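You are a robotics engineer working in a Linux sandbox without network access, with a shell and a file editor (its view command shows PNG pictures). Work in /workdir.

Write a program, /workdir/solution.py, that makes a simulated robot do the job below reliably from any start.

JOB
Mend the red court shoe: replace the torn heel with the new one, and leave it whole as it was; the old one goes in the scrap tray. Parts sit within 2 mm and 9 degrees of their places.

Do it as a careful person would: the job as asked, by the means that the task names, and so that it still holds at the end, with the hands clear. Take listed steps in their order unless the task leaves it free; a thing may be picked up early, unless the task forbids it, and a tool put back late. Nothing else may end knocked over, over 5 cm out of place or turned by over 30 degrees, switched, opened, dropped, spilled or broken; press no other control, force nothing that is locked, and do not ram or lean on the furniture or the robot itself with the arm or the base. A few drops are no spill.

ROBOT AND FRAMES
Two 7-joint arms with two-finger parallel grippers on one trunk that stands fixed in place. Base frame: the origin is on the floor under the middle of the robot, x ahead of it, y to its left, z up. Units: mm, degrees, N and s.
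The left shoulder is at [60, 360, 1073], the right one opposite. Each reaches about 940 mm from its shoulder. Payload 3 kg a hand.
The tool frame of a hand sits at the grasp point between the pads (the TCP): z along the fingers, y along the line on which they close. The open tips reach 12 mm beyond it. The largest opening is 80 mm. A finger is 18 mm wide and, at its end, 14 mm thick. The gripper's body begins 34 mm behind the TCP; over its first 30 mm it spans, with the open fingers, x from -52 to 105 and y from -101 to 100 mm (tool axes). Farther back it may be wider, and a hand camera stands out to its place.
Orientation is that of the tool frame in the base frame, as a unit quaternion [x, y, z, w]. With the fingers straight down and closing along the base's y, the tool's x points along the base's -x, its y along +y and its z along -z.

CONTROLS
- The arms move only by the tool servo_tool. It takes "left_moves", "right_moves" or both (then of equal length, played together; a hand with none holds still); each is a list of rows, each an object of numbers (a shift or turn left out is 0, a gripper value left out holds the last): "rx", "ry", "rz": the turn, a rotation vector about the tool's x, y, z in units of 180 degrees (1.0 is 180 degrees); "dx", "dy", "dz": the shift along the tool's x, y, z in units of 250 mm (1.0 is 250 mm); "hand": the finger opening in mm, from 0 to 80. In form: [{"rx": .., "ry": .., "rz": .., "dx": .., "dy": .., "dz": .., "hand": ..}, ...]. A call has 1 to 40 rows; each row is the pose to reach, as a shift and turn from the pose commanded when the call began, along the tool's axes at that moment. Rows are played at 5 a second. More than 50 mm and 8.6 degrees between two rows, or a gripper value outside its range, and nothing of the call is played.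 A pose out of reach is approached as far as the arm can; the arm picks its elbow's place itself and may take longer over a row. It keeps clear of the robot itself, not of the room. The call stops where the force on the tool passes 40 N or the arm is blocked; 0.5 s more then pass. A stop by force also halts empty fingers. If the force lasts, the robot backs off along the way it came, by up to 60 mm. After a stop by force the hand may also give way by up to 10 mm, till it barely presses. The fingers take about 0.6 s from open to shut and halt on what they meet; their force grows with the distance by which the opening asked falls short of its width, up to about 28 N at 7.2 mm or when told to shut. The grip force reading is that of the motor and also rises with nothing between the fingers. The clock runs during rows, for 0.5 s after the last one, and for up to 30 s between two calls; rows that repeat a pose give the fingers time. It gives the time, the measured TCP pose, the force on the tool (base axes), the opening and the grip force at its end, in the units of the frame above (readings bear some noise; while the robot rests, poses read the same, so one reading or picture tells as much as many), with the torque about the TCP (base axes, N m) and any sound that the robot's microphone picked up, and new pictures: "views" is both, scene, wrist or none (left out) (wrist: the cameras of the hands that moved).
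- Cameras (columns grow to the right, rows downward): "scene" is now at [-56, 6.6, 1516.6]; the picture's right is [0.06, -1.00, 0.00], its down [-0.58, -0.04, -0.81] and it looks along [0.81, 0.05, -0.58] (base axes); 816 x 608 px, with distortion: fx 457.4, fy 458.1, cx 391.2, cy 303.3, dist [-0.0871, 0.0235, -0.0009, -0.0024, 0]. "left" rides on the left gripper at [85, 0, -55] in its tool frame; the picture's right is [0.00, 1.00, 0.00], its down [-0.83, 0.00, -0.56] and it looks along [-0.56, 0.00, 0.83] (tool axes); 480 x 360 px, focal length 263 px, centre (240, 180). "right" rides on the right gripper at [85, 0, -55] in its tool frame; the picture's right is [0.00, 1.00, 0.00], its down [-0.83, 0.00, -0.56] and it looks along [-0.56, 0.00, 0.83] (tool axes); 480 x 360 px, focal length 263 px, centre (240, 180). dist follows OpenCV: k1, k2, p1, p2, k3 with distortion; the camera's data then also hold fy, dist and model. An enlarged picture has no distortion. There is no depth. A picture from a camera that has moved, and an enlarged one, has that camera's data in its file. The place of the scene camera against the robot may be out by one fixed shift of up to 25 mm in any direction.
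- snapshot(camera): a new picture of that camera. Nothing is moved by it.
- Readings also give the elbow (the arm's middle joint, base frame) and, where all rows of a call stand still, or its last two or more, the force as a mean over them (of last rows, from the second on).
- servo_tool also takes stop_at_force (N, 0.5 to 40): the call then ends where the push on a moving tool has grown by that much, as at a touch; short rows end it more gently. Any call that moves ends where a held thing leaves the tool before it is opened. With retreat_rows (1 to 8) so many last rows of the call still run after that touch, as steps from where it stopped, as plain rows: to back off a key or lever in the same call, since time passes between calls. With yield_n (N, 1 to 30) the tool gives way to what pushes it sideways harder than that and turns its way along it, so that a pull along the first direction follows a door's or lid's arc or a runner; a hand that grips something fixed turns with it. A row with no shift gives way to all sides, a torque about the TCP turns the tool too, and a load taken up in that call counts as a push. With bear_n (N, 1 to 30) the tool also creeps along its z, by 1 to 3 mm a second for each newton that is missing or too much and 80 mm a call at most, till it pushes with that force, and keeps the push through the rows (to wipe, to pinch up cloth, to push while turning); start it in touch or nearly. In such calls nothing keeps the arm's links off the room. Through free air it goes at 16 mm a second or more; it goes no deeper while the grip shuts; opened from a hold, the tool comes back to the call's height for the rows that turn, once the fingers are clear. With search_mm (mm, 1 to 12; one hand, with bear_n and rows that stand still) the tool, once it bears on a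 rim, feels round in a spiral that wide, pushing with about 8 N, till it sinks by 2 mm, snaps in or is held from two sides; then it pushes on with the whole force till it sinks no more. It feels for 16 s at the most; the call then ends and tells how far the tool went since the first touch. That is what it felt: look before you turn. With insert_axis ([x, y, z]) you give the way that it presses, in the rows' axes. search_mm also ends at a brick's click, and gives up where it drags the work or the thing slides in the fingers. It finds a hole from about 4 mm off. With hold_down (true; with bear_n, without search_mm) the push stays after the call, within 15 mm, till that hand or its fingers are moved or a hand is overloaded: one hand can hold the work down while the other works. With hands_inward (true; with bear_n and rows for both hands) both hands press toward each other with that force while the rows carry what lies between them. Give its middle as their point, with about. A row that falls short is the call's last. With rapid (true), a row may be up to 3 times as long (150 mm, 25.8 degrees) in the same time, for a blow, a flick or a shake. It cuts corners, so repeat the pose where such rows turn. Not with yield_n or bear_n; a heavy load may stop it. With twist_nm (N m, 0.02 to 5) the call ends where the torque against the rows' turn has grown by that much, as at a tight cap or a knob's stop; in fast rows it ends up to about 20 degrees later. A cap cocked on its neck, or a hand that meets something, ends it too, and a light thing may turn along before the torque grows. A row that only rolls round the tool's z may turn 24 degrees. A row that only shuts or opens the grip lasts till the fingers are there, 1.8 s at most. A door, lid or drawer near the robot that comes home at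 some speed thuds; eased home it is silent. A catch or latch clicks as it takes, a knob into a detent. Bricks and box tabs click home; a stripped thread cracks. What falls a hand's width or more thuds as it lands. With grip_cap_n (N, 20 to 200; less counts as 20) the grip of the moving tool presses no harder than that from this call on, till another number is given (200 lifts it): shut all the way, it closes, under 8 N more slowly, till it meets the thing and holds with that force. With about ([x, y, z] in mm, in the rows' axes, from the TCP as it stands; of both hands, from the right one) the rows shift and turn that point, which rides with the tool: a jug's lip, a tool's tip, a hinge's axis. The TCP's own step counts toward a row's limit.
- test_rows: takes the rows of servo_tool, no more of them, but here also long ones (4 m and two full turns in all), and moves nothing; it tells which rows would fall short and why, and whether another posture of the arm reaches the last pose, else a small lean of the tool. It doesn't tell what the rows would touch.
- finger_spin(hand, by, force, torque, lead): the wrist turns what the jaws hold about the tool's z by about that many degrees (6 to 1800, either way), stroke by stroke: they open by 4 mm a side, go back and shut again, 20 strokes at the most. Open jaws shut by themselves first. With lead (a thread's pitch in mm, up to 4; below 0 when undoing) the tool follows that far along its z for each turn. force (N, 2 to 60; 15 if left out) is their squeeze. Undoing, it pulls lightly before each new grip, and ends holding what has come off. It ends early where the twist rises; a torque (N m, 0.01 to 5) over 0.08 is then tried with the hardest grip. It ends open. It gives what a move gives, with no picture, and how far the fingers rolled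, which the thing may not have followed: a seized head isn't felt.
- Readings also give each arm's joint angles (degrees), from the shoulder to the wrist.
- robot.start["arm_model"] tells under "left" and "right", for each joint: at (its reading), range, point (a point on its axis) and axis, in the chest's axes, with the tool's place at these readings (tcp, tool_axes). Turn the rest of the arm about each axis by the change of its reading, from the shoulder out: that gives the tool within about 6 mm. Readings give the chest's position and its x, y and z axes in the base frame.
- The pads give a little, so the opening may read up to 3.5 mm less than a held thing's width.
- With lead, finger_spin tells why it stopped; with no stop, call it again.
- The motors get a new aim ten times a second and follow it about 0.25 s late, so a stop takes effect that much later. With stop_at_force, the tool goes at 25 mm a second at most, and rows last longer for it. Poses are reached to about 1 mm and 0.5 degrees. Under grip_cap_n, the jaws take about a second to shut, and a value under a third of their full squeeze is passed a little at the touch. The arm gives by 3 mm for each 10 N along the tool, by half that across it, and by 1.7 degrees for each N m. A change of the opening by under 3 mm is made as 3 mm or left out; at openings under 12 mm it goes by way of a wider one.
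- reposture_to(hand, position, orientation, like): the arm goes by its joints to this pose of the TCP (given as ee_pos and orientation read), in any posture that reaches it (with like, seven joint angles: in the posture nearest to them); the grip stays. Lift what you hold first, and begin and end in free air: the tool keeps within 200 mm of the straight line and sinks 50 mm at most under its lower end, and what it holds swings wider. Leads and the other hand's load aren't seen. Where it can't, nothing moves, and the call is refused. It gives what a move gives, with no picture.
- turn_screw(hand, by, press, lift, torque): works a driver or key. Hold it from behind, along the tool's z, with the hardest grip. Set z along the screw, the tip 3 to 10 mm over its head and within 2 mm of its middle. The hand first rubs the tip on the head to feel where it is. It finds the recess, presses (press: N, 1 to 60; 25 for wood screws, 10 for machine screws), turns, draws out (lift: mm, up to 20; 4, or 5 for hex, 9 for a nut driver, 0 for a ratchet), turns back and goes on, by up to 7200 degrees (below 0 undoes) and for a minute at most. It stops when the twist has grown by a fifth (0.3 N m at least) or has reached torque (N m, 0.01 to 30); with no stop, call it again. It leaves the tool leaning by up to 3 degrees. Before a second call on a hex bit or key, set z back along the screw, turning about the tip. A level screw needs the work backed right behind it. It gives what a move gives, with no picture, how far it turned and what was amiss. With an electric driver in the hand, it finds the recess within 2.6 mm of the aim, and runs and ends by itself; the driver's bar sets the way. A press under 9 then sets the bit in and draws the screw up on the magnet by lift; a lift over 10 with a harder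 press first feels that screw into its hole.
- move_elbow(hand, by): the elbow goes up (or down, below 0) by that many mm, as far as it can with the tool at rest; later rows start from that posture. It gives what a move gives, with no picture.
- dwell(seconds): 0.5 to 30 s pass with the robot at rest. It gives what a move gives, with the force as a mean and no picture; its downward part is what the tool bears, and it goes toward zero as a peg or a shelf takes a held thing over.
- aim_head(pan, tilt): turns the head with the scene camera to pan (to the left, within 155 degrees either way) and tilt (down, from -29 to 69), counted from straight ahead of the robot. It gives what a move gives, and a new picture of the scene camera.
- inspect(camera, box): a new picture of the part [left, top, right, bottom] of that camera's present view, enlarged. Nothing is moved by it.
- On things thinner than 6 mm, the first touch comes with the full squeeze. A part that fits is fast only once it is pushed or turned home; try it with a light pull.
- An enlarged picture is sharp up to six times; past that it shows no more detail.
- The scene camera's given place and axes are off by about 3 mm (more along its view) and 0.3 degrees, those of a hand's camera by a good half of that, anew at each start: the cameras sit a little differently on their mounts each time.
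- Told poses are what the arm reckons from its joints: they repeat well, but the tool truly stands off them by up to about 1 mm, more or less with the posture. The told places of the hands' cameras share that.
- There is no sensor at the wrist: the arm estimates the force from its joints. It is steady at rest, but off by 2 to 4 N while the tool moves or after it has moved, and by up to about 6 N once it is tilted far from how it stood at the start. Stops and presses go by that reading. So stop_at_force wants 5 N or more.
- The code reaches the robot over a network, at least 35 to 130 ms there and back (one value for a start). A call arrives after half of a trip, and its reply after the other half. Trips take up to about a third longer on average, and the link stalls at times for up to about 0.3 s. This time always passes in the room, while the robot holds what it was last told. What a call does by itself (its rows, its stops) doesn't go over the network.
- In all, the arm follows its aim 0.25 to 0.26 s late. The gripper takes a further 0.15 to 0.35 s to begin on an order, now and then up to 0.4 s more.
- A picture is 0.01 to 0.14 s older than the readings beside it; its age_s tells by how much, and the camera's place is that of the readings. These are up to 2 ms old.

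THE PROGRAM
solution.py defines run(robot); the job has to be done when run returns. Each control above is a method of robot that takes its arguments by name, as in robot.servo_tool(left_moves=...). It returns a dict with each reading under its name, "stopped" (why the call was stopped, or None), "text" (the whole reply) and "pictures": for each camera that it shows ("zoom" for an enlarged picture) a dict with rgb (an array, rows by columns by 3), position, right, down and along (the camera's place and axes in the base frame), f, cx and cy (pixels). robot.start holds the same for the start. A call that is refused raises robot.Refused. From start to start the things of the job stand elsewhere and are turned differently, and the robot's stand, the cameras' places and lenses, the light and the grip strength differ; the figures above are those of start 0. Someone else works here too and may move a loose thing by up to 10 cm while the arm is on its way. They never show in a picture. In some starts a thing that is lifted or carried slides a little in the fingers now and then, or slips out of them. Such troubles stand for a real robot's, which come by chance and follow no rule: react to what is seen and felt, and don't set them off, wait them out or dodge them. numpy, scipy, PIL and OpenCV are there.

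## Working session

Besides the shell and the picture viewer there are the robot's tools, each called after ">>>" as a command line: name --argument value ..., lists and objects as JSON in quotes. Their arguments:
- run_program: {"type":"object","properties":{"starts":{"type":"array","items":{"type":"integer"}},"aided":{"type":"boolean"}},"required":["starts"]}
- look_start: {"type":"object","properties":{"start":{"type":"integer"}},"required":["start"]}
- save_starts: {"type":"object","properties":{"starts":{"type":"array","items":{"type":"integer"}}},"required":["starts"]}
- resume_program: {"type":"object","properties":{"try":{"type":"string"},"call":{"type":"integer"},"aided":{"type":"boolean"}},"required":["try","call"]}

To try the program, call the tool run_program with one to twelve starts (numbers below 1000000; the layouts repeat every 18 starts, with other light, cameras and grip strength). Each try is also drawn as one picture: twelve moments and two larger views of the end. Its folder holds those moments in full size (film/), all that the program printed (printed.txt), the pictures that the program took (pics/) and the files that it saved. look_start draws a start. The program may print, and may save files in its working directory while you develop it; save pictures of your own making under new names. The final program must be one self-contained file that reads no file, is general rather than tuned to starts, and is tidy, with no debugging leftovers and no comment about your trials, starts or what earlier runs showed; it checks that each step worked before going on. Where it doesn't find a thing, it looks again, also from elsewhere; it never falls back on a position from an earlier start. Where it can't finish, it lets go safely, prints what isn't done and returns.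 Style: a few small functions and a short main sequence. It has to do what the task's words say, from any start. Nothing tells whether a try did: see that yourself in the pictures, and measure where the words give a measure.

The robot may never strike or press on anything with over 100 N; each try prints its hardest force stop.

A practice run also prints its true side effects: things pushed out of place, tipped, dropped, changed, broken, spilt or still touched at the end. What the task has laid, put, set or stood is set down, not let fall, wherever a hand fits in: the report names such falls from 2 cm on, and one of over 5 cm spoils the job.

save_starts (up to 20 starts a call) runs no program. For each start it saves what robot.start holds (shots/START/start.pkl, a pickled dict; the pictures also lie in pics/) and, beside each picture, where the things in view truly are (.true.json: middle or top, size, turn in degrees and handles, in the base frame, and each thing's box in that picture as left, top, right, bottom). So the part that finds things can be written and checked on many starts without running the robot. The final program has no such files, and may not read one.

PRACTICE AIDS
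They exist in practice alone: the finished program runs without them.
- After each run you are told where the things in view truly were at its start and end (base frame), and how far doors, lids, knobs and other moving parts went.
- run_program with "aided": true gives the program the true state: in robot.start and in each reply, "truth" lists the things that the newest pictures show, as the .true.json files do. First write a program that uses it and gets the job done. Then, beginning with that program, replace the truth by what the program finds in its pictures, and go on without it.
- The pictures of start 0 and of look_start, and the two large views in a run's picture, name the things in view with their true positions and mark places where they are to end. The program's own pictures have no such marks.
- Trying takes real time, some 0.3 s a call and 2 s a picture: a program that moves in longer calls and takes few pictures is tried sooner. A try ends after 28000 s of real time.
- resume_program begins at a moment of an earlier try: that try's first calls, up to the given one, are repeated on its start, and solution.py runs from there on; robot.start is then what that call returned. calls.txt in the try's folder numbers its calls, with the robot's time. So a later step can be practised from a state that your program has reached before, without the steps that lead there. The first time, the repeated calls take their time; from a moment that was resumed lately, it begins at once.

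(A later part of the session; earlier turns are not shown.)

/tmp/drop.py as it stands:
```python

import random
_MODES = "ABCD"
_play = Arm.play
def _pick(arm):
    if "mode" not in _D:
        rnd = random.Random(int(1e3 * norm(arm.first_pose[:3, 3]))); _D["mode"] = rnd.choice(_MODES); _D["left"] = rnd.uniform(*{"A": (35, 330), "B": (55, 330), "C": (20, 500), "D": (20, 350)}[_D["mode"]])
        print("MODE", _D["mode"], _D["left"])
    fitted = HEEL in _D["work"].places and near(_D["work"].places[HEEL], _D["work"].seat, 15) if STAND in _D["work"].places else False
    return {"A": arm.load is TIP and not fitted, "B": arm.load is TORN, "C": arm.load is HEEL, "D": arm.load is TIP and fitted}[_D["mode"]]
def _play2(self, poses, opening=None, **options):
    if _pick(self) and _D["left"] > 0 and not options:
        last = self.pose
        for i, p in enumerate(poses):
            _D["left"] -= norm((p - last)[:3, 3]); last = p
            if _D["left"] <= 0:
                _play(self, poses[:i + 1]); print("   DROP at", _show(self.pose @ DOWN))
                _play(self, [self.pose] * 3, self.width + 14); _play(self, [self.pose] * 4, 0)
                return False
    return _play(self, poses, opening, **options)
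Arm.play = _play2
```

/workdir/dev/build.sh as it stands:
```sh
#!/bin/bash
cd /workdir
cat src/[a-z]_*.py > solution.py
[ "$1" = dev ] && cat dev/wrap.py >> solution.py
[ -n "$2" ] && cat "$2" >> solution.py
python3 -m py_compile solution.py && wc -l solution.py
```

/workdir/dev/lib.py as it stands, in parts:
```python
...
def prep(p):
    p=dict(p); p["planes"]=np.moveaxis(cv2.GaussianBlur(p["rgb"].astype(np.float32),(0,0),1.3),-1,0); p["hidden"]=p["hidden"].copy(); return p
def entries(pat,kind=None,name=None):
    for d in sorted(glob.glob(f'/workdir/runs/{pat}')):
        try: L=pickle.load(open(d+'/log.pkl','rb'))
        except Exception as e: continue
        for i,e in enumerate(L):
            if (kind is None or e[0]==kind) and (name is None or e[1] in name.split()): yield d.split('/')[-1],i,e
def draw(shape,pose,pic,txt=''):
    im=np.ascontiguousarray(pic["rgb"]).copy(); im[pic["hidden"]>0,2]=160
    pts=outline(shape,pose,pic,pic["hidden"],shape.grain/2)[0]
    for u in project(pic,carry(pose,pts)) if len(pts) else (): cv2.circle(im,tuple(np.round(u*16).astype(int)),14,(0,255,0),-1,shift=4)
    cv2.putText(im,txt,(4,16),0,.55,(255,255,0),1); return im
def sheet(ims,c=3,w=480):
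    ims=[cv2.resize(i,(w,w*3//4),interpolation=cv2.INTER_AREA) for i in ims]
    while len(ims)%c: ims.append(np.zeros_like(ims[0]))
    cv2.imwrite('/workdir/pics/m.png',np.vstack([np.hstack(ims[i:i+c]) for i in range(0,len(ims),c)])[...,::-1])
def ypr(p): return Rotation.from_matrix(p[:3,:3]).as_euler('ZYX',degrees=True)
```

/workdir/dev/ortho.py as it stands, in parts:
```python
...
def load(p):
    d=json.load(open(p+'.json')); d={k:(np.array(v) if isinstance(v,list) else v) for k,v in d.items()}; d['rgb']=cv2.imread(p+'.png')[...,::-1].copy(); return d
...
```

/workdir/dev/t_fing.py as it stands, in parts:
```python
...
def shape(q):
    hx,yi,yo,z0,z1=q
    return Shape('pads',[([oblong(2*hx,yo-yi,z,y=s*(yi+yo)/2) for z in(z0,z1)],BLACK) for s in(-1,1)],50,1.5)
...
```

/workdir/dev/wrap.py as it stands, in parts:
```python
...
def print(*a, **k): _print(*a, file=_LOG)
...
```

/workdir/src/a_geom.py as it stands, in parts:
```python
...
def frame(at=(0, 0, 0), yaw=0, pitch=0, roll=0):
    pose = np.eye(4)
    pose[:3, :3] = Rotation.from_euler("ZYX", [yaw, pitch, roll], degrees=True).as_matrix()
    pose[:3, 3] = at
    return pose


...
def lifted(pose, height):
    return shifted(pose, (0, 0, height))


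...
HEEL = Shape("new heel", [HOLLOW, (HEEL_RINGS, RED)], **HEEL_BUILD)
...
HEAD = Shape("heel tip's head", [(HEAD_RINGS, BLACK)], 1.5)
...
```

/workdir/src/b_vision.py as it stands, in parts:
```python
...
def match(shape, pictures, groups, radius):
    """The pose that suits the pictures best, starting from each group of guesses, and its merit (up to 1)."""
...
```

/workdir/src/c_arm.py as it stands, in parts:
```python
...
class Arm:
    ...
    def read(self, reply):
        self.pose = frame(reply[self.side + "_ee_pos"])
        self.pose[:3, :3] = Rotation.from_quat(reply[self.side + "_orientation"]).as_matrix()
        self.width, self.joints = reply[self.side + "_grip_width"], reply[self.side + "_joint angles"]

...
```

```bash
cd /workdir; dev/build.sh; cat dev/wrap.py; cat dev/lib.py; cat dev/drop.py; cat dev/sum.py; cat dev/mk.sh; cat dev/show.sh
```

```text
935 solution.py


# ================= development wrapper (not part of the solution)
import pickle, sys, time, traceback
np.set_printoptions(suppress=True, precision=1, linewidth=220)
_LOG = open("log.txt", "w", buffering=1); _print = print
def print(*a, **k): _print(*a, file=_LOG)
_D = dict(n=0, truth={}, calls=0, log=[], t=0)
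_ALIAS = {"heel tip": "small heel tip", "heel tip's head": "small heel tip"}

class _Proxy:
    def __init__(s, robot):
        s._r = robot; s.Refused = robot.Refused; s.start = dict(robot.start)
        s._note(robot.start)
        pics = dict(s.start.get("pictures") or {})
        for c in ("scene", "left", "right"):
            if c not in pics: pics[c] = robot.snapshot(camera=c)["pictures"][c]
        s.start["pictures"] = pics
    def _note(s, r):
        t = r.get("truth") or []
        if isinstance(t, dict): t = t.get("things", [])
        for o in t:
            if "centre" in o:
                was = _D["truth"].get(o["name"])
                if was and norm(np.subtract(was["centre"], o["centre"])) > 8 and not any(a.load and _ALIAS.get(a.load.name, a.load.name) == o["name"] for a in _D.get("arms", ())):
                    print(f"   MOVED {o['name']} @{was['call']} {was['centre']} y{was['yaw']} -> @{_D['calls']} {o['centre']} y{o['yaw']} t{o['tilt']}")
                _D["truth"][o["name"]] = dict(o, call=_D["calls"])
    def __getattr__(s, name):
        f = getattr(s._r, name)
        def call(**kw):
            r = f(**kw); _D["calls"] += 1; s._note(r); _D["t"] = r.get("time", _D["t"])
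            if name == "servo_tool":
                side = "left" if "left_moves" in kw else "right"; rows = kw[side + "_moves"]
                ex = [l for l in r["text"].split("\n") if not l.startswith(("left", "right", "time", "chest", "head pan", "stop"))]
                if "stop_at_force" in kw or r["stopped"] or ex or "hand" in rows[0] or VERBOSE:
                    print(f"   #{_D['calls']} t{r['time']:.0f} {side[0]} n{len(rows)}", "g%s" % kw.get("stop_at_force", ""), np.array(r[side + "_ee_pos"]), "F", np.array(r[side + "_contact_force"]),
                          "w", r[side + "_grip_width"], (r["stopped"] or "")[:70], ex or "")
            for arm in _D.get("arms", ()):
                o = arm.load and _D["truth"].get(_ALIAS.get(arm.load.name, arm.load.name))
                if o and o["call"] == _D["calls"]:
                    H = arm.pose.copy()
                    if arm.side + "_ee_pos" in r: H = frame(r[arm.side + "_ee_pos"]); H[:3, :3] = Rotation.from_quat(r[arm.side + "_orientation"]).as_matrix()
                    v = np.r_[carry(inv(H), o["centre"]), o["tilt"], (o["yaw"] - yaw_of(H @ DOWN) + 180) % 360 - 180]
                    if norm(v - _D.get("held", 0)) > 1.6: print(f"   #{_D['calls']} t{_D['t']:.0f} HELD {arm.load.name} {v} hand z {H[2,3]:.0f}"); _D["held"] = v
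            return r
        return call
VERBOSE = False

def _tr(shape):
    o = _D["truth"].get(_ALIAS.get(shape.name, shape.name))
    return f"truth@{o['call']} {np.array(o['centre'])} y{o['yaw']:.0f} t{o['tilt']:.0f}" if o else ""
def _show(p):
    return f"{p[:3,3]} ypr {Rotation.from_matrix(p[:3,:3]).as_euler('ZYX', degrees=True)}"
def _slim(p): return {k: v for k, v in p.items() if k != "planes"}
def _draw(shape, pose, pic):
    im = np.ascontiguousarray(pic["rgb"]).copy(); im[pic["hidden"] > 0, 2] = 160
    pts = outline(shape, pose, pic, pic["hidden"], shape.grain / 2)[0]
    for u in project(pic, carry(pose, pts)) if len(pts) else (): cv2.circle(im, tuple(np.round(u * 16).astype(int)), 14, (0, 255, 0), -1, shift=4)
    _D["n"] += 1; cv2.putText(im, f"{_D['n']} {shape.name}", (4, 16), 0, .55, (255, 255, 0), 1)
    cv2.imwrite(f"fit{_D['n']:02d}.jpg", im[..., ::-1]); return _D["n"]
_match, _refine = match, refine
_IN = [0]
def _name(shape): return [k for k, v in globals().items() if v is shape][0]
def match(shape, pictures, groups, radius):
    _IN[0] = 1; t0 = time.process_time(); p, m = _match(shape, pictures, groups, radius); _IN[0] = 0
    _D["log"].append(("match", _name(shape), [_slim(q) for q in pictures], groups, radius, p, m, dict(_D["truth"])))
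    print(f" match {shape.name} r{radius} merit {m:.2f} {time.process_time() - t0:.0f}s", _show(p), "mid", carry(p, shape.middle), _tr(shape), [_draw(shape, p, q) for q in pictures]); return p, m
def refine(shape, pose, pictures, slack, reach, axes):
    p, sh = _refine(shape, pose, pictures, slack, reach, axes)
    if not _IN[0]:
        _D["log"].append(("refine", _name(shape), [_slim(q) for q in pictures], pose, slack, reach, axes, p, sh, dict(_D["truth"])))
        print(f" refine {shape.name} share {sh:.2f}", f"in tool {(inv(axes) @ pose)[:3,3]} -> {(inv(axes) @ p)[:3,3]} rot", np.degrees(Rotation.from_matrix((inv(axes) @ p @ inv(pose) @ axes)[:3, :3]).as_rotvec()), [_draw(shape, p, q) for q in pictures])
    return p, sh
def _traced(f):
    def g(*a, **k):
        print(f"== {f.__name__} #{_D['calls']} t{_D['t']:.0f}", *([a[0].side, "turn", round(yaw_of(a[3] @ DOWN)), "lean", round(lean_of(a[3])), "world", round(yaw_of(a[2] @ a[3] @ DOWN)), round(lean_of(a[2] @ a[3]))] if f.__name__ == "close_on" else [_show(a[2])] if f.__name__ == "set_down" else []))
        try: r = f(*a, **k)
        except Trouble as e:
            if not hasattr(e, "_seen"): e._seen = 1; print("   !!", type(e).__name__, e)
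            raise
        return r
    g.__name__, g.__doc__ = f.__name__, f.__doc__
    return g
for _n in "find_stand find_seat pull_tip park_tip scrap_torn_heel fit_new_heel fit_tip insert close_on set_down stand_up turn_over".split():
    if _n in globals(): globals()[_n] = _traced(globals()[_n])
_init = Workplace.__init__
def _init2(self, robot): _init(self, robot); _D["arms"] = self.left, self.right; _D["work"] = self
Workplace.__init__ = _init2
_run = run
def run(robot):
    P = _Proxy(robot)
    try: (globals().get("_custom") or _run)(P)
    except Exception as e: traceback.print_exc(file=_LOG); _print("EXC", repr(e))
    finally:
        pickle.dump(_D["log"], open("log.pkl", "wb"))
        print("calls", _D["calls"], "time", _D["t"])
import pickle,glob,sys,time
import numpy as np, cv2
np.set_printoptions(suppress=True,precision=1,linewidth=200)
for _f in sorted(glob.glob('/workdir/src/[a-z]_*.py')): exec(open(_f).read())
def prep(p):
    p=dict(p); p["planes"]=np.moveaxis(cv2.GaussianBlur(p["rgb"].astype(np.float32),(0,0),1.3),-1,0); p["hidden"]=p["hidden"].copy(); return p
def entries(pat,kind=None,name=None):
    for d in sorted(glob.glob(f'/workdir/runs/{pat}')):
        try: L=pickle.load(open(d+'/log.pkl','rb'))
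        except Exception as e: continue
        for i,e in enumerate(L):
            if (kind is None or e[0]==kind) and (name is None or e[1] in name.split()): yield d.split('/')[-1],i,e
def draw(shape,pose,pic,txt=''):
    im=np.ascontiguousarray(pic["rgb"]).copy(); im[pic["hidden"]>0,2]=160
    pts=outline(shape,pose,pic,pic["hidden"],shape.grain/2)[0]
    for u in project(pic,carry(pose,pts)) if len(pts) else (): cv2.circle(im,tuple(np.round(u*16).astype(int)),14,(0,255,0),-1,shift=4)
    cv2.putText(im,txt,(4,16),0,.55,(255,255,0),1); return im
def sheet(ims,c=3,w=480):
    ims=[cv2.resize(i,(w,w*3//4),interpolation=cv2.INTER_AREA) for i in ims]
    while len(ims)%c: ims.append(np.zeros_like(ims[0]))
    cv2.imwrite('/workdir/pics/m.png',np.vstack([np.hstack(ims[i:i+c]) for i in range(0,len(ims),c)])[...,::-1])
def ypr(p): return Rotation.from_matrix(p[:3,:3]).as_euler('ZYX',degrees=True)

import random
_MODES = "@MODES@"
_play = Arm.play
def _pick(arm):
    if "mode" not in _D:
        rnd = random.Random(int(1e3 * norm(arm.first_pose[:3, 3]))); _D["mode"] = rnd.choice(_MODES); _D["left"] = rnd.uniform(*{"A": (35, 330), "B": (55, 330), "C": (20, 500), "D": (20, 350)}[_D["mode"]])
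        print("MODE", _D["mode"], _D["left"])
    fitted = HEEL in _D["work"].places and near(_D["work"].places[HEEL], _D["work"].seat, 15) if STAND in _D["work"].places else False
    return {"A": arm.load is TIP and not fitted, "B": arm.load is TORN, "C": arm.load is HEEL, "D": arm.load is TIP and fitted}[_D["mode"]]
def _play2(self, poses, opening=None, **options):
    if _pick(self) and _D["left"] > 0 and not options:
        last = self.pose
        for i, p in enumerate(poses):
            _D["left"] -= norm((p - last)[:3, 3]); last = p
            if _D["left"] <= 0:
                _play(self, poses[:i + 1]); print("   DROP at", _show(self.pose @ DOWN))
                _play(self, [self.pose] * 3, self.width + 14); _play(self, [self.pose] * 4, 0)
                return False
    return _play(self, poses, opening, **options)
Arm.play = _play2
import sys,glob,re
for d in sorted(glob.glob(f'runs/{sys.argv[1]}_*'),key=lambda s:int(s.split('start')[1])):
    L=open(d+'/log.txt').read().split('\n'); out=[]; step=''
    for l in L:
        if l.startswith('== ') and l.split()[1] not in('close_on','insert','set_down'): step=l.split()[1][:9]
        if '!!' in l:
            t=f"{step}:{re.sub('(Setback|the) ','',l.strip()[3:])[:40]}"
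            if out and out[-1].rstrip('+')==t: out[-1]+='+'
            else: out.append(t)
        if 'MOVED' in l:
            t='MV '+l.split()[2]+' '+re.sub(r'\.0','',l.split('->')[1].split(' ',2)[2])
            if out and out[-1].startswith('MV'): out[-1]=t
            else: out.append(t)
        if l.startswith('MODE'): out.append(l[5:6])
        if 'Traceback' in l: out.append('TRACEBACK')
    print(d.split('start')[1], 'OK ' if 'mended' in L[-3] else 'BAD', L[-2].split()[-1], 'picks',sum('== close_on' in l for l in L),'pokes',sum((' g5 ' in l or ' g8 ' in l) and 'stopped' in l for l in L),'snap',sum('snap' in l for l in L),'|',' ; '.join(out)[:int(sys.argv[2]) if len(sys.argv)>2 else 500])
#!/bin/bash
sed "s/@MODES@/$1/" /workdir/dev/drop.py > /tmp/drop.py; /workdir/dev/build.sh dev /tmp/drop.py
#!/bin/bash
# show.sh RUN FROM_PATTERN N
sed -n "/$2/,\$p" /workdir/runs/$1/log.txt | grep -v '^Trying\| n[235] g \|^  File' | sed -e 's/stopped in row.*force on.*/STOP/' -e 's/F \[.*\] w/w/' -e 's/  */ /g' -e 's/\[ /[/g' | cut -c1-170 | head -${3:-50}
```

>>> run_program --starts '[52,53,54,55,56,57]' --aided false

```text
start 52: the program ran to its end; ended at 249 s after 126 calls; force stops 0; side effects: none; picture: runs/029_start52/film.png
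truly, at the start (base frame, mm): new heel middle [671.0, 118.0, 873.0], turned 171.0 degrees; small heel tip middle [761.0, -26.0, 1006.0], turned 90.0 degrees; torn heel middle [761.0, -26.0, 984.0], turned 90.0 degrees; scrap tray top [715.0, -127.0, 854.0], turned -91.0 degrees; scrap tray middle [715.0, -127.0, 864.0], turned -91.0 degrees; red court shoe middle [762.0, 65.0, 945.0], turned 90.0 degrees; drilled block middle [658.0, -20.0, 862.0], turned -109.0 degrees
truly, at the end (base frame, mm): new heel middle [761.0, -26.0, 984.0], turned 90.0 degrees; small heel tip middle [761.0, -27.0, 1006.0], turned 89.0 degrees; torn heel middle [714.0, -128.0, 877.0], turned 91.0 degrees; scrap tray top [715.0, -127.0, 854.0], turned -91.0 degrees
truly, parts that move: top stock chest drawer slides from 0 (shut) to 343 (open) mm: 0 at the start, 0 to 0 on the way, 0 at the end; second stock chest drawer slides from 0 (shut) to 343 (open) mm: 0 at the start, 0 to 0 on the way, 0 at the end
Trying to put the new heel over the post: the fingers did not get hold of the new heel.
Trying to put the new heel over the post: the new heel is not where it was.
Trying to put the new heel over the post: the new heel is hard to get at.
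The shoe is mended.

start 53: the program ran to its end; ended at 316 s after 161 calls; force stops 0; side effects: none; picture: runs/029_start53/film.png
truly, at the start (base frame, mm): new heel middle [767.0, 153.0, 873.0], turned -15.0 degrees; small heel tip middle [761.0, -127.0, 1006.0], turned 90.0 degrees; torn heel middle [761.0, -126.0, 984.0], turned 90.0 degrees; scrap tray top [710.0, -236.0, 854.0], turned -84.0 degrees; scrap tray middle [710.0, -236.0, 864.0], turned -84.0 degrees; red court shoe middle [762.0, -35.0, 945.0], turned 90.0 degrees
truly, at the end (base frame, mm): new heel middle [762.0, -126.0, 984.0], turned 90.0 degrees; small heel tip middle [762.0, -127.0, 1006.0], turned 89.0 degrees; torn heel middle [711.0, -235.0, 877.0], turned 89.0 degrees; scrap tray top [710.0, -236.0, 854.0], turned -84.0 degrees; scrap tray middle [710.0, -236.0, 864.0], turned -84.0 degrees
truly, parts that move: top stock chest drawer slides from 0 (shut) to 343 (open) mm: 0 at the start, 0 to 0 on the way, 0 at the end; second stock chest drawer slides from 0 (shut) to 343 (open) mm: 0 at the start, 0 to 0 on the way, 0 at the end
Trying to put the new heel over the post: the new heel is hard to get at.
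Trying to put the new heel over the post: the new heel is not down on the sole.
Trying to click the tip into the new heel: the heel tip is not home.
Trying to click the tip into the new heel: the heel tip is not home.
The shoe is mended.

start 54: the program ran to its end; ended at 188 s after 98 calls; force stops 0; side effects: none; picture: runs/029_start54/film.png
truly, at the start (base frame, mm): new heel middle [657.0, 96.0, 873.0], turned -39.0 degrees; small heel tip middle [761.0, -126.0, 1006.0], turned 90.0 degrees; torn heel middle [761.0, -126.0, 984.0], turned 90.0 degrees; scrap tray top [700.0, -228.0, 854.0], turned -93.0 degrees; scrap tray middle [700.0, -228.0, 864.0], turned -93.0 degrees; red court shoe middle [762.0, -35.0, 945.0], turned 90.0 degrees
truly, at the end (base frame, mm): new heel middle [761.0, -126.0, 984.0], turned 90.0 degrees; small heel tip middle [761.0, -127.0, 1006.0], turned 90.0 degrees; torn heel middle [699.0, -229.0, 877.0], turned 90.0 degrees; scrap tray top [700.0, -228.0, 854.0], turned -93.0 degrees; scrap tray middle [700.0, -228.0, 864.0], turned -93.0 degrees
truly, parts that move: top stock chest drawer slides from 0 (shut) to 343 (open) mm: 0 at the start, 0 to 0 on the way, 0 at the end; second stock chest drawer slides from 0 (shut) to 343 (open) mm: 0 at the start, 0 to 0 on the way, 0 at the end
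The shoe is mended.

start 55: the program ran to its end; ended at 252 s after 127 calls; force stops 0; side effects: none; picture: runs/029_start55/film.png
truly, at the start (base frame, mm): new heel middle [719.0, 233.0, 873.0], turned -90.0 degrees; small heel tip middle [761.0, -27.0, 1006.0], turned 90.0 degrees; torn heel middle [761.0, -26.0, 984.0], turned 90.0 degrees; scrap tray top [731.0, -136.0, 854.0], turned -87.0 degrees; scrap tray middle [731.0, -136.0, 864.0], turned -87.0 degrees; red court shoe middle [762.0, 65.0, 945.0], turned 90.0 degrees; drilled block middle [656.0, 93.0, 862.0], turned -93.0 degrees
truly, at the end (base frame, mm): new heel middle [760.0, -26.0, 984.0], turned 90.0 degrees; small heel tip middle [759.0, -27.0, 1006.0], turned 90.0 degrees; torn heel middle [731.0, -137.0, 877.0], turned 91.0 degrees; scrap tray top [731.0, -136.0, 854.0], turned -87.0 degrees
truly, parts that move: top stock chest drawer slides from 0 (shut) to 343 (open) mm: 0 at the start, 0 to 0 on the way, 0 at the end; second stock chest drawer slides from 0 (shut) to 343 (open) mm: 0 at the start, 0 to 0 on the way, 0 at the end
Trying to put the new heel over the post: the new heel slipped out of the left hand.
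Trying to put the new heel over the post: the new heel lies otherwise than it seemed.
Trying to put the new heel over the post: the new heel is hard to get at.
The shoe is mended.

start 56: the program ran to its end; ended at 238 s after 113 calls; force stops 0; side effects: none; picture: runs/029_start56/film.png
truly, at the start (base frame, mm): new heel middle [614.0, 83.0, 873.0], turned 123.0 degrees; small heel tip middle [711.0, -76.0, 1006.0], turned 90.0 degrees; torn heel middle [711.0, -76.0, 984.0], turned 90.0 degrees; scrap tray top [665.0, -190.0, 854.0], turned -91.0 degrees; red court shoe middle [712.0, 15.0, 945.0], turned 90.0 degrees; scrap tray middle [665.0, -190.0, 864.0], turned -91.0 degrees; drilled block middle [620.0, -58.0, 862.0], turned -76.0 degrees; leaflet middle [880.0, 48.0, 983.0], turned -88.0 degrees
truly, at the end (base frame, mm): new heel middle [711.0, -76.0, 984.0], turned 89.0 degrees; small heel tip middle [711.0, -77.0, 1006.0], turned 89.0 degrees; torn heel middle [664.0, -191.0, 877.0], turned 90.0 degrees; scrap tray top [665.0, -190.0, 854.0], turned -91.0 degrees; scrap tray middle [665.0, -190.0, 864.0], turned -91.0 degrees
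truly, parts that move: top stock chest drawer slides from 0 (shut) to 343 (open) mm: 0 at the start, 0 to 0 on the way, 0 at the end; second stock chest drawer slides from 0 (shut) to 343 (open) mm: 0 at the start, 0 to 0 on the way, 0 at the end
Trying to put the new heel over the post: the new heel is hard to get at.
The shoe is mended.

start 57: the program ran to its end; ended at 197 s after 98 calls; force stops 0; side effects: none; picture: runs/029_start57/film.png
truly, at the start (base frame, mm): new heel middle [606.0, 148.0, 873.0], turned -49.0 degrees; small heel tip middle [711.0, -26.0, 1006.0], turned 90.0 degrees; torn heel middle [711.0, -26.0, 984.0], turned 90.0 degrees; scrap tray top [679.0, -135.0, 854.0], turned -89.0 degrees; red court shoe middle [712.0, 65.0, 945.0], turned 90.0 degrees; drilled block middle [607.0, 59.0, 862.0], turned -66.0 degrees; leaflet middle [873.0, 107.0, 983.0], turned -90.0 degrees
truly, at the end (base frame, mm): new heel middle [711.0, -26.0, 984.0], turned 90.0 degrees; small heel tip middle [711.0, -27.0, 1006.0], turned 89.0 degrees; torn heel middle [679.0, -135.0, 877.0], turned 90.0 degrees; scrap tray top [679.0, -135.0, 854.0], turned -89.0 degrees
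truly, parts that move: top stock chest drawer slides from 0 (shut) to 343 (open) mm: 0 at the start, 0 to 0 on the way, 0 at the end; second stock chest drawer slides from 0 (shut) to 343 (open) mm: 0 at the start, 0 to 0 on the way, 0 at the end
The shoe is mended.
```

```bash
cd /workdir; cp solution.py dev/fallback_v1.py; cp -r src dev/src_v2; ls runs/029_start53 runs/029_start53/pics | head -80; cat runs/029_start53/calls.txt | cut -c1-160 | sed -n '60,165p'
```

```text
runs/029_start53:
calls.txt
film
film.png
pics
printed.txt
solution.py

runs/029_start53/pics:
000_left.json
000_left.png
000_right.json
000_right.png
000_scene.json
000_scene.png
002_zoom.json
002_zoom.png
004_zoom.json
004_zoom.png
005_scene.json
005_scene.png
006_zoom.json
006_zoom.png
007_scene.json
007_scene.png
008_zoom.json
008_zoom.png
011_zoom.json
011_zoom.png
013_zoom.json
013_zoom.png
015_zoom.json
015_zoom.png
018_zoom.json
018_zoom.png
035_zoom.json
035_zoom.png
038_zoom.json
038_zoom.png
053_zoom.json
053_zoom.png
055_zoom.json
055_zoom.png
066_zoom.json
066_zoom.png
068_zoom.json
068_zoom.png
084_zoom.json
084_zoom.png
087_zoom.json
087_zoom.png
094_zoom.json
094_zoom.png
096_zoom.json
096_zoom.png
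105_zoom.json
105_zoom.png
107_zoom.json
107_zoom.png
109_zoom.json
109_zoom.png
112_zoom.json
112_zoom.png
119_zoom.json
119_zoom.png
121_zoom.json
121_zoom.png
129_zoom.json
129_zoom.png
131_zoom.json
131_zoom.png
134_zoom.json
134_zoom.png
136_zoom.json
136_zoom.png
143_zoom.json
143_zoom.png
145_zoom.json
145_zoom.png
152_zoom.json
60 127.1 s servo_tool
61 128.8 s servo_tool
62 136.9 s servo_tool
63 138.3 s servo_tool
64 143.9 s servo_tool
65 144.0 s inspect
66 145.7 s servo_tool
67 145.8 s inspect
68 146.9 s servo_tool
69 150.2 s servo_tool
70 152.2 s servo_tool
71 154.8 s servo_tool
72 159.6 s servo_tool
73 159.7 s inspect
74 161.4 s servo_tool
75 161.5 s inspect
76 163.6 s servo_tool
77 171.6 s servo_tool
78 174.4 s servo_tool
79 176.5 s servo_tool
80 178.1 s servo_tool
81 179.7 s servo_tool
82 179.8 s inspect
83 181.5 s servo_tool
84 181.6 s inspect
85 183.4 s servo_tool
86 183.5 s inspect
87 185.2 s servo_tool
88 185.3 s inspect
89 186.4 s servo_tool
90 189.5 s servo_tool
91 191.5 s servo_tool
92 194.1 s servo_tool
93 196.0 s servo_tool
94 196.1 s inspect
95 197.8 s servo_tool
96 197.9 s inspect
97 200.0 s servo_tool
98 208.0 s servo_tool
99 210.3 s servo_tool
100 212.3 s servo_tool
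101 214.2 s servo_tool
102 215.8 s servo_tool
103 216.0 s inspect
104 217.6 s servo_tool
105 217.8 s inspect
106 221.9 s servo_tool
107 222.0 s inspect
108 223.6 s servo_tool
109 223.8 s inspect
110 225.8 s servo_tool
111 229.0 s servo_tool
112 231.1 s servo_tool
113 233.7 s servo_tool
114 236.7 s servo_tool
115 236.9 s inspect
116 238.5 s servo_tool
117 238.7 s inspect
118 240.7 s servo_tool
119 245.2 s servo_tool
120 247.2 s servo_tool
121 248.8 s servo_tool
122 250.5 s servo_tool
123 250.6 s inspect
124 252.2 s servo_tool
125 252.3 s inspect
126 254.2 s servo_tool
127 255.8 s servo_tool
128 262.6 s servo_tool
129 264.8 s servo_tool
130 266.8 s servo_tool
131 268.5 s servo_tool
132 268.6 s inspect
133 270.3 s servo_tool
134 270.4 s inspect
135 272.1 s servo_tool
136 272.2 s inspect
137 273.9 s servo_tool
138 274.0 s inspect
139 275.9 s servo_tool
140 277.5 s servo_tool
141 283.3 s servo_tool
142 285.4 s servo_tool
143 287.6 s servo_tool
144 289.2 s servo_tool
145 289.3 s inspect
146 291.0 s servo_tool
147 291.1 s inspect
148 292.8 s servo_tool
149 292.9 s inspect
150 294.6 s servo_tool
151 294.7 s inspect
152 296.5 s servo_tool
153 298.2 s servo_tool
154 304.0 s servo_tool
155 306.0 s servo_tool
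156 308.1 s servo_tool
157 309.7 s servo_tool
158 309.8 s inspect
159 311.6 s servo_tool
160 311.8 s inspect
161 316.0 s servo_tool
```

View /workdir/runs/029_start53/film.png

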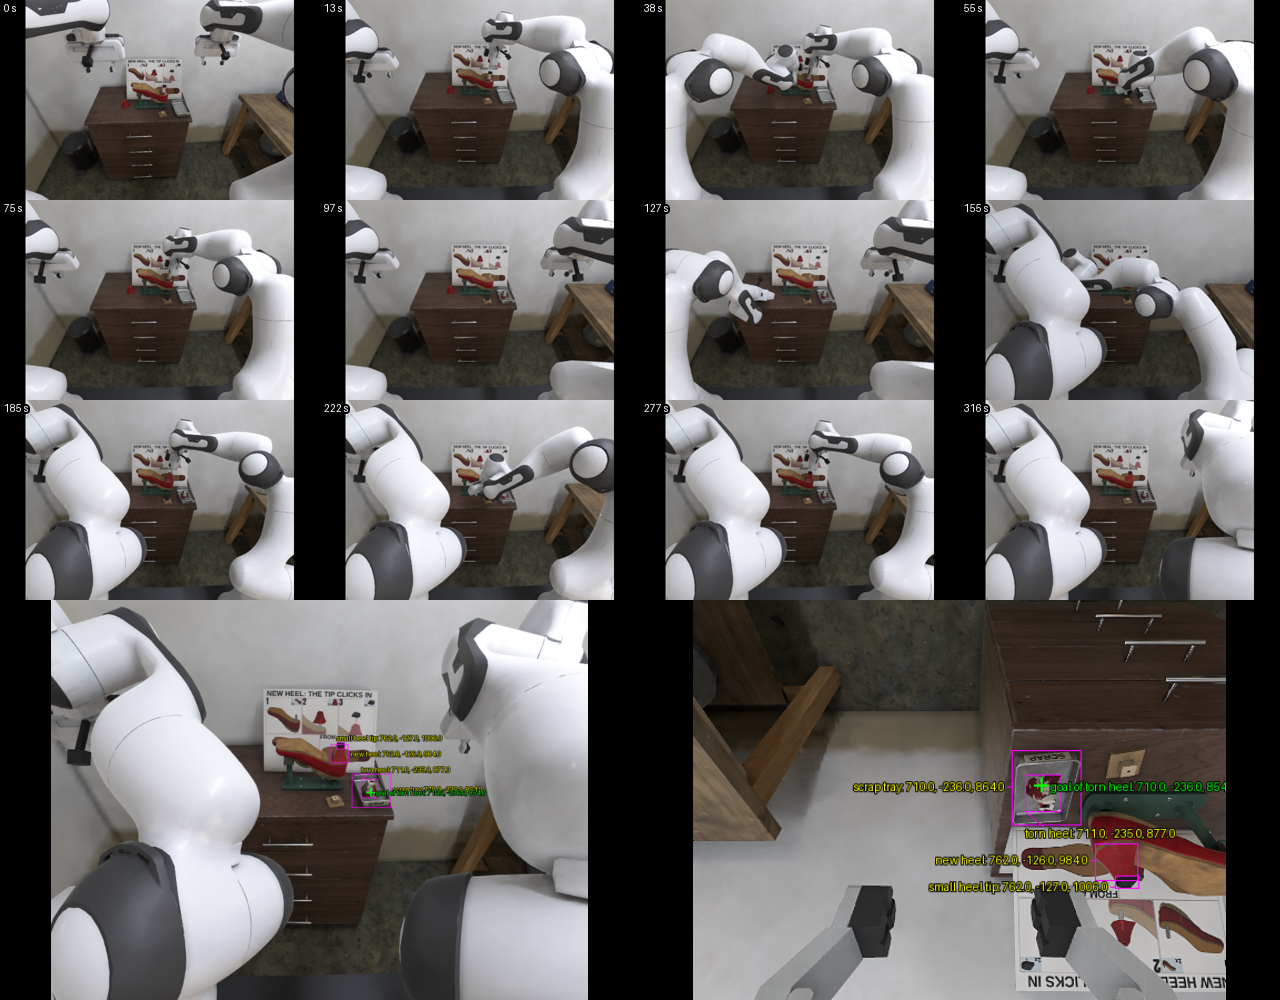

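```bash
cd /workdir; dev/build.sh dev; for s in 37 46 47 50; do echo "--- $s"; grep -n 'DROP\|MOVED\|slipped' runs/028_start$s/log.txt | cut -c1-170 | head -6; done; grep -n 'DROP\|MOVED\|slipped' runs/020_start31/log.txt | cut -c1-170 | head
```

```text
1031 solution.py
--- 37
72:   DROP at [ 685.    27.1 1041.4] ypr [ 56.2 -11.6   0. ]
76:   !! Setback the heel tip slipped out of the right hand
77:Trying to click the tip into the new heel: the heel tip slipped out of the right hand.
--- 46
27:   !! Setback the heel tip slipped out of the right hand
28:Trying to park the tip in the drilled block: the heel tip slipped out of the right hand.
--- 47
75:   DROP at [ 760.9  -76.3 1082.9] ypr [ 91.9 -12.3   0.2]
79:   !! Setback the heel tip slipped out of the right hand
80:Trying to click the tip into the new heel: the heel tip slipped out of the right hand.
--- 50
26:   DROP at [620.8 -56.4 955.1] ypr [ 15.1 -11.8   0.1]
30:   !! Setback the heel tip slipped out of the right hand
31:Trying to park the tip in the drilled block: the heel tip slipped out of the right hand.
41:   !! Setback the torn heel slipped out of the right hand
```

>>> run_program --starts '[53]' --aided true

```text
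start 53: the program ran to its end; ended at 245 s after 124 calls; force stops 0; side effects: none; picture: runs/030_start53/film.png
truly, at the start (base frame, mm): new heel middle [767.0, 153.0, 873.0], turned -15.0 degrees; small heel tip middle [761.0, -127.0, 1006.0], turned 90.0 degrees; torn heel middle [761.0, -126.0, 984.0], turned 90.0 degrees; scrap tray top [710.0, -236.0, 854.0], turned -84.0 degrees; scrap tray middle [710.0, -236.0, 864.0], turned -84.0 degrees; red court shoe middle [762.0, -35.0, 945.0], turned 90.0 degrees
truly, at the end (base frame, mm): new heel middle [763.0, -126.0, 984.0], turned 90.0 degrees; small heel tip middle [763.0, -127.0, 1006.0], turned 90.0 degrees; torn heel middle [712.0, -237.0, 877.0], turned 90.0 degrees; scrap tray top [710.0, -236.0, 854.0], turned -84.0 degrees; scrap tray middle [710.0, -236.0, 864.0], turned -84.0 degrees
truly, parts that move: top stock chest drawer slides from 0 (shut) to 343 (open) mm: 0 at the start, 0 to 0 on the way, 0 at the end; second stock chest drawer slides from 0 (shut) to 343 (open) mm: 0 at the start, 0 to 0 on the way, 0 at the end
```

```bash
cd /workdir; dev/show.sh 030_start53 'find_seat' 200 | grep -v HELD | cut -c1-175
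```

```text
== find_seat #8 t8
 match heel tip's head r45 merit 0.56 0s [760.9 -126.1 1008.4] ypr [90.3 0. 0. ] mid [760.9 -125.8 1012.6] truth@12 [761. -127. 1006.] y90 t0 [8, 9]
== pull_tip #12 t14
 match heel tip's head r6 merit 0.75 0s [761.1 -126.4 1008.3] ypr [89.9 0. 0. ] mid [761.1 -126.1 1012.4] truth@16 [761. -127. 1006.] y90 t0 [10, 11]
 #17 t25 l n24 g [758.2 -24.1 1073.6] w 0.0 
 #19 t28 l n17 g6 [756.8 -23.9 1026.3] w 0.0 STOP
== close_on #20 t31 right turn 0 lean 12 world 90 12
 #22 t35 r n12 g6 [760.8 -128.5 1022.8] w 50.0 
 #24 t41 r n16 g [760.9 -128.2 1053. ] w 24.8 ['heard: pop']
== park_tip #25 t43
 match drilled block r30 merit 0.63 0s [657.4 -107.4 874.2] ypr [11.8 0. -0. ] mid [657.4 -107.4 862.2] truth@30 [657. -108. 862.] y-78 t0 [12, 13]
== insert #30 t54
 #32 t60 r n25 g5 [656.3 -108. 889.4] w 24.8 STOP
== scrap_torn_heel #34 t64
== close_on #35 t68 right turn 0 lean 12 world 90 12
 #37 t72 r n12 g6 [761.1 -127. 1008.6] w 57.8 
 match scrap tray r30 merit 0.56 0s [710.8 -236.1 877.8] ypr [5.4 -0. 0. ] mid [710.8 -236.1 863.8] truth@43 [710. -236. 864.] y-84 t0 [14, 15]
== set_down #43 t82 [710.9 -236.8 900. ] ypr [90.3 0. 0.3]
 #45 t88 r n24 g6 [711.6 -238.2 901.5] w 29.2 STOP
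== fit_new_heel #47 t92
 match new heel r30 merit 0.78 0s [766.4 153.5 897.4] ypr [-14.4 -0. 0. ] mid [767.1 153.3 874.4] truth@52 [767. 153. 873.] y-15 t0 [16, 17]
== close_on #52 t102 left turn -75 lean 12 world -89 12
 #54 t106 l n13 g6 [766.4 154.2 897.6] w 58.1 
== set_down #56 t111 [688.5 193.6 897.6] ypr [-0.1 0.2 -0.1]
 #58 t118 l n24 g6 [688.9 194.5 899.5] w 30.2 STOP
 !! Setback the new heel is hard to get at
== fit_new_heel #60 t122
 match new heel r30 merit 0.77 0s [687.5 195.9 897.3] ypr [7.8 0.2 -0.1] mid [688.1 196. 874.3] truth@65 [689. 195. 873.] y8 t0 [18, 19]
== close_on #65 t133 right turn 0 lean 21 world 8 21
 #67 t138 r n13 g6 [686.8 196.1 896.5] w 58.1 
 match post's bore r7 merit 0.88 0s [761.5 -127.2 1008.5] ypr [89.6 0. 0. ] mid [761.5 -127.2 1008.2] [20, 21]
== insert #73 t149
 #75 t153 r n37 g5 [761.8 -127.5 1058.3] w 29.4 STOP
 #78 t158 r n37 g5 [761.5 -130.1 1053.9] w 29.4 STOP
 #81 t168 r n37 g5 [761.3 -127.1 1014.4] w 29.4 
 #82 t170 r n14 g5 [762.2 -126.7 1008.1] w 29.4 STOP
 match new heel r30 merit 0.63 0s [762.5 -125.4 1007.4] ypr [89.8 0. 0. ] mid [762.5 -124.6 984.4] truth@88 [762. -126. 984.] y90 t0 [22, 23]
== fit_tip #88 t178
 match heel tip r30 merit 0.58 0s [658.2 -106.8 874.6] ypr [30.5 0. 0. ] mid [658.4 -106.7 872.7] truth@92 [658. -107. 872.] y30 t0 [24, 25]
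== close_on #92 t183 right turn 0 lean 21 world 31 21
 #94 t189 r n12 g6 [654.9 -108.6 890.8] w 50.2 
 match post's bore r7 merit 0.89 0s [761.6 -128.4 1009.9] ypr [90.4 0. 0. ] mid [761.6 -128.4 1009.6] [26, 27]
== insert #100 t198
 #102 t203 r n25 g8 [761.6 -132.6 1036. ] w 24.8 STOP
 #105 t209 r n24 g8 [762.6 -134. 1035.8] w 24.8 STOP
 #108 t215 r n25 g8 [762. -129.6 1029.8] w 24.8 STOP
 match heel tip's head r6 merit 0.51 0s [761.8 -126. 1013.5] ypr [89.7 0. 0. ] mid [761.8 -125.7 1017.7] truth@114 [762. -127. 1011.] y90 t1 [28, 29]
 #117 t232 r n37 g24 [762.5 -121.7 1030.6] w 0.0 STOP
 match heel tip's head r6 merit 0.53 0s [762.6 -125.7 1007.7] ypr [90.2 0. 0. ] mid [762.6 -125.5 1011.8] truth@123 [763. -127. 1006.] y90 t1 [30, 31]
The shoe is mended.
calls 124 time 244.4
```

```bash
cd /workdir; cat runs/029_start53/pics/011_zoom.json; ls runs/029_start53/pics | grep zoom.png | tr '\n' ' '; cat >> dev/lib.py <<'E'
import json
def load_pic(path):
    j=json.load(open(path+'.json')); j=j.get('camera',j) if isinstance(j.get('camera'),dict) else j
    p=dict(rgb=cv2.imread(path+'.png')[...,::-1].copy(),**{k:np.array(j[k],float) for k in("position","right","down","along")},f=j['f'],cx=j['cx']-.5,cy=j['cy']-.5)
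    p['hidden']=np.zeros(p['rgb'].shape[:2],np.uint8); return prep(p)
E
```

```text
{"position": [730.5, -212.1, 1128.6], "right": [-1.0, 0.0065, 0.0036], "down": [0.0071, 0.689, 0.7247], "along": [0.0022, 0.7247, -0.689], "f": 410.3, "cx": 369.4, "cy": 221.3, "age_s": 0.046}002_zoom.png 004_zoom.png 006_zoom.png 008_zoom.png 011_zoom.png 013_zoom.png 015_zoom.png 018_zoom.png 035_zoom.png 038_zoom.png 053_zoom.png 055_zoom.png 066_zoom.png 068_zoom.png 084_zoom.png 087_zoom.png 094_zoom.png 096_zoom.png 105_zoom.png 107_zoom.png 109_zoom.png 112_zoom.png 119_zoom.png 121_zoom.png 129_zoom.png 131_zoom.png 134_zoom.png 136_zoom.png 143_zoom.png 145_zoom.png 152_zoom.png 154_zoom.png 162_zoom.png 164_zoom.png 166_zoom.png 168_zoom.png 176_zoom.png 178_zoom.png 181_zoom.png 183_zoom.png 191_zoom.png 193_zoom.png 
```

```bash
cd /workdir; cat > /tmp/t.py <<'E'
exec(open('dev/lib.py').read())
d='runs/029_start53/pics/%03d_zoom'
seat=frame((761,-126.5,1007.5),90); ims=[]
for a,b,sh in (11,13,HEAD),(15,18,HEAD),(94,96,HEEL),(105,107,HEEL),(109,112,HEEL),(129,131,HEEL),(152,154,HEAD),(162,164,HEAD),(166,168,HEAD),(176,178,HEAD),(181,183,HEAD),(191,193,HEAD):
    P=[load_pic(d%a),load_pic(d%b)]
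    p,m=match(sh,P,[[seat],[lifted(seat,6)]],10)
    print(a,sh.name,p[:3,3],ypr(p),round(m,2),P[0]['position'],P[1]['position'])
    ims+= [draw(sh,p,P[1],str(b))]
sheet(ims,4,400)
E
python3 /tmp/t.py
```

```text
11 heel tip's head [ 761.2 -123.3 1007.9] [89.8 -0.  -0. ] 0.58 [ 730.5 -212.1 1128.6] [ 779.8 -212.  1109.5]
15 heel tip's head [ 761.  -122.8 1007.3] [89.8 -0.  -0. ] 0.73 [ 714.2 -225.9 1132.9] [ 764.7 -225.1 1113.1]
94 new heel [ 760.5 -124.4 1013.9] [128.3   0.   -0. ] 0.02 [ 712.8 -229.  1146.5] [ 764.7 -228.5 1125.9]
105 new heel [ 762.  -123.3 1007.5] [90.6  0.   0. ] 0.66 [ 814.1 -226.5 1093.3] [ 763.4 -226.9 1073.4]
109 new heel [ 762.  -123.8 1007.5] [90.1  0.  -0. ] 0.68 [ 716.  -223.2 1108.1] [ 764.8 -222.9 1088.8]
129 new heel [ 761.6 -123.9 1007.7] [90.4  0.  -0. ] 0.69 [ 715.2 -226.8 1110.4] [ 764.7 -225.1 1091.5]
152 heel tip's head [ 761.5 -123.3 1012.6] [89.1  0.  -0. ] 0.58 [ 714.4 -226.1 1133.4] [ 764.3 -224.8 1112.6]
162 heel tip's head [ 762.1 -123.1 1007.5] [89.2  0.   0. ] 0.66 [ 713.9 -226.  1132.9] [ 764.1 -225.3 1113. ]
166 heel tip's head [ 762.  -122.8 1007. ] [89.3  0.   0. ] 0.7 [ 713.6 -225.3 1132.5] [ 764.7 -225.4 1114. ]
176 heel tip's head [ 762.1 -122.7 1007. ] [89.6  0.   0. ] 0.71 [ 713.5 -225.5 1132. ] [ 764.1 -225.5 1113. ]
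181 heel tip's head [ 761.8 -123.3 1007.6] [89.4  0.  -0. ] 0.65 [ 714.4 -225.5 1132.3] [ 764.1 -225.5 1113.8]
191 heel tip's head [ 761.6 -122.8 1007.3] [89.  0. -0.] 0.69 [ 713.6 -225.6 1132.7] [ 764.3 -225.6 1112.7]
```

View /workdir/pics/m.png

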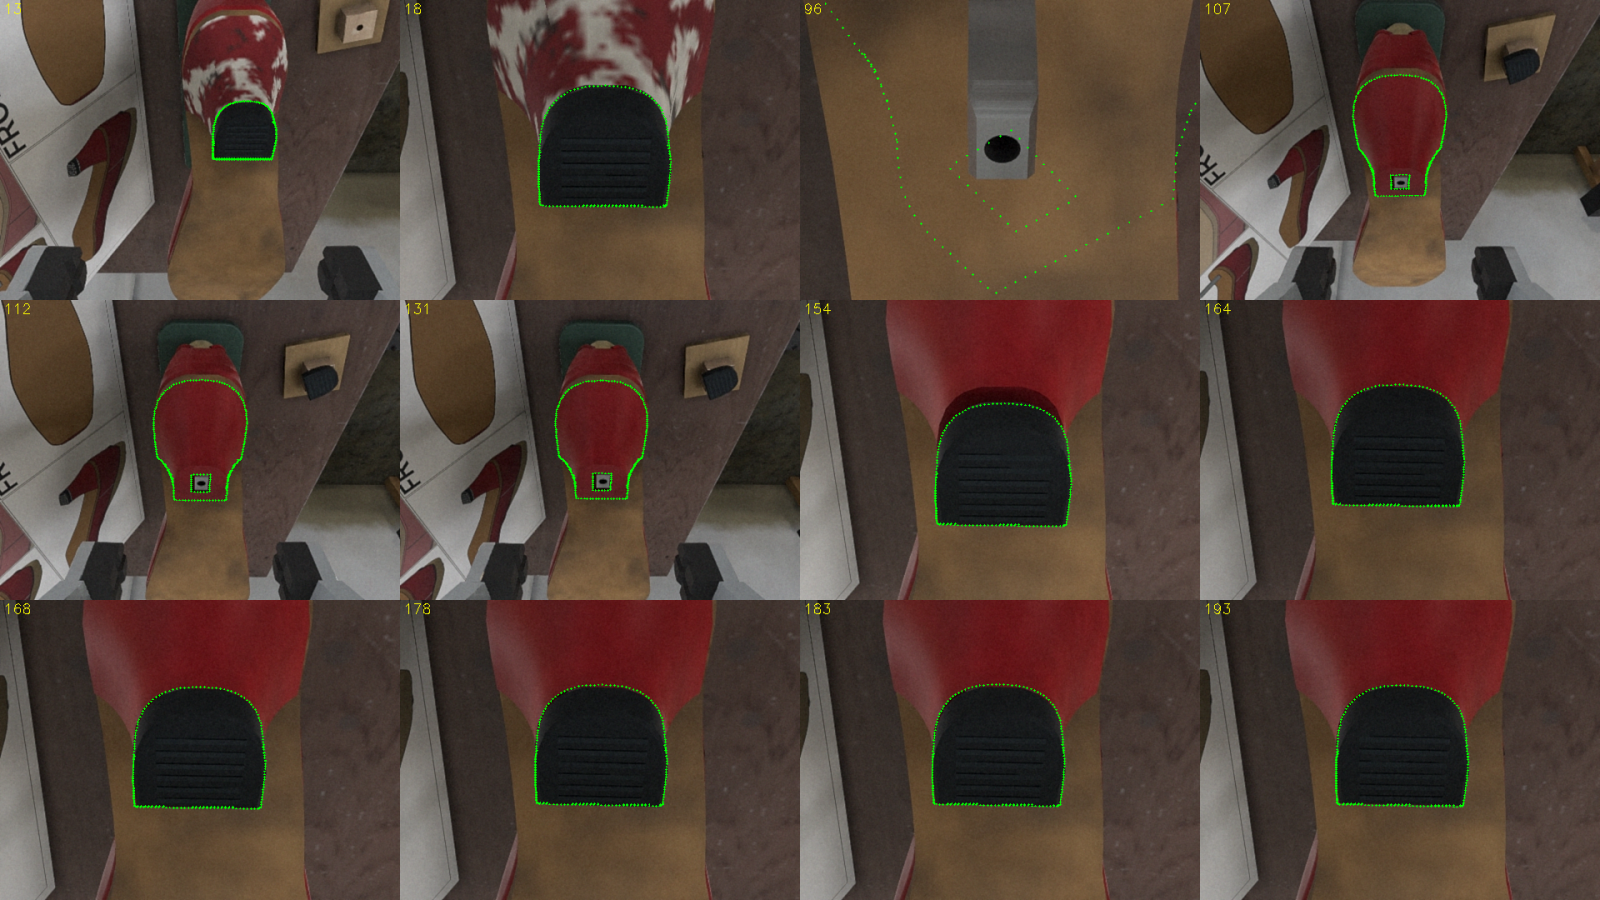

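```bash
cd /workdir; cat > /tmp/t.py <<'E'
exec(open('dev/lib.py').read())
d='runs/029_start53/pics/%03d_zoom'
P=[load_pic(d%11),load_pic(d%13)]
rng=np.random.default_rng(0)
for k in range(8):
    seat=frame(np.r_[np.array((775,-112))+rng.normal(0,3,2),1007],90+rng.normal(0,1))
    for g in (seat,lifted(seat,6)):
        p,m=match(HEAD,P,[[g]],45); print(p[:3,3],ypr(p),round(m,2),end=' | ')
    print()
# stats over aided logs
for name in 'HEAD','HEEL','BORE':
    out={}
    for r,i,e in entries('02[4-8]_*','match',name):
        if len(e[2])==2 and e[6]>0.2 and abs(e[5][2,3]-1007.5)<4:
            out.setdefault(r,[]).append(f"{e[5][2,3]-1007.5:.1f}")
    print(name); print(' ; '.join(' '.join(v) for v in out.values()))
E
python3 /tmp/t.py
```

```text
[ 761.2 -123.3 1007.9] [89.8 -0.  -0. ] 0.61 | [ 761.3 -123.4 1008. ] [89.9  0.  -0. ] 0.53 | 
[ 761.2 -123.3 1007.9] [89.8 -0.  -0. ] 0.59 | [ 761.3 -123.4 1008. ] [89.9  0.  -0. ] 0.51 | 
[ 761.2 -123.3 1007.9] [89.8 -0.  -0. ] 0.62 | [ 761.3 -123.5 1008.1] [89.9  0.  -0. ] 0.55 | 
[ 761.2 -123.3 1007.9] [89.8 -0.  -0. ] 0.58 | [ 761.3 -123.5 1008.1] [89.9  0.  -0. ] 0.55 | 
[ 761.2 -123.3 1007.9] [89.8 -0.  -0. ] 0.59 | [ 761.3 -123.5 1008.1] [89.9  0.  -0. ] 0.54 | 
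[ 761.2 -123.3 1007.9] [89.8 -0.  -0. ] 0.6 | [ 761.3 -123.5 1008.1] [89.9  0.  -0. ] 0.55 | 
[ 761.2 -123.3 1007.9] [89.8 -0.  -0. ] 0.63 | [ 761.3 -123.5 1008.1] [89.9  0.  -0. ] 0.51 | 
[ 761.2 -123.3 1007.9] [89.8 -0.  -0. ] 0.6 | [ 761.3 -123.4 1008. ] [89.9  0.  -0. ] 0.54 | 
HEAD
0.4 0.7 0.1 ; 0.7 0.6 0.3 ; -0.5 0.2 -0.1 ; 0.3 -0.2 -0.1 ; -0.5 0.4 0.5 ; -0.2 0.2 ; -0.3 0.2 -0.2 ; -1.1 -0.3 -1.5 ; -0.5 -0.8 -0.5 ; -0.2 -0.1 ; -1.1 -1.2 3.7 -1.7 ; -0.3 -0.6 -0.3 ; -0.4 -0.0 ; -0.1 0.0 ; -0.2 0.3 ; -0.4 -0.5 -0.1 ; -0.1 -0.4 -0.8 ; 0.4 0.3 -0.1 ; -0.2 0.5 ; -1.3 -1.0 ; -0.9 -0.4 3.6 -1.1 ; 0.3 -0.1 ; 0.7 -0.3 ; 0.7 1.9 1.1
HEEL
-0.3 ; -0.2 ; -0.6 ; -0.5 ; -0.2 ; -0.5 ; -0.5 ; -1.0 ; -0.7 ; -0.8 ; -0.8 ; -0.1 ; 0.2 ; -0.5 ; -0.7 ; -0.2 ; -0.2 ; -0.7
BORE
0.4 0.4 ; 0.7 0.7 0.7 ; -0.5 -0.5 ; 0.3 0.3 ; -0.5 -0.5 ; -0.2 -0.2 ; -0.3 -0.3 ; -1.1 -1.1 ; -0.5 -0.5 ; -1.1 -1.1 ; -0.3 -0.3 ; 0.7 ; -0.2 0.2 ; 0.1 0.3 ; 1.1 0.7 ; -0.2 ; -0.2 -0.8 ; 0.6 0.8
```

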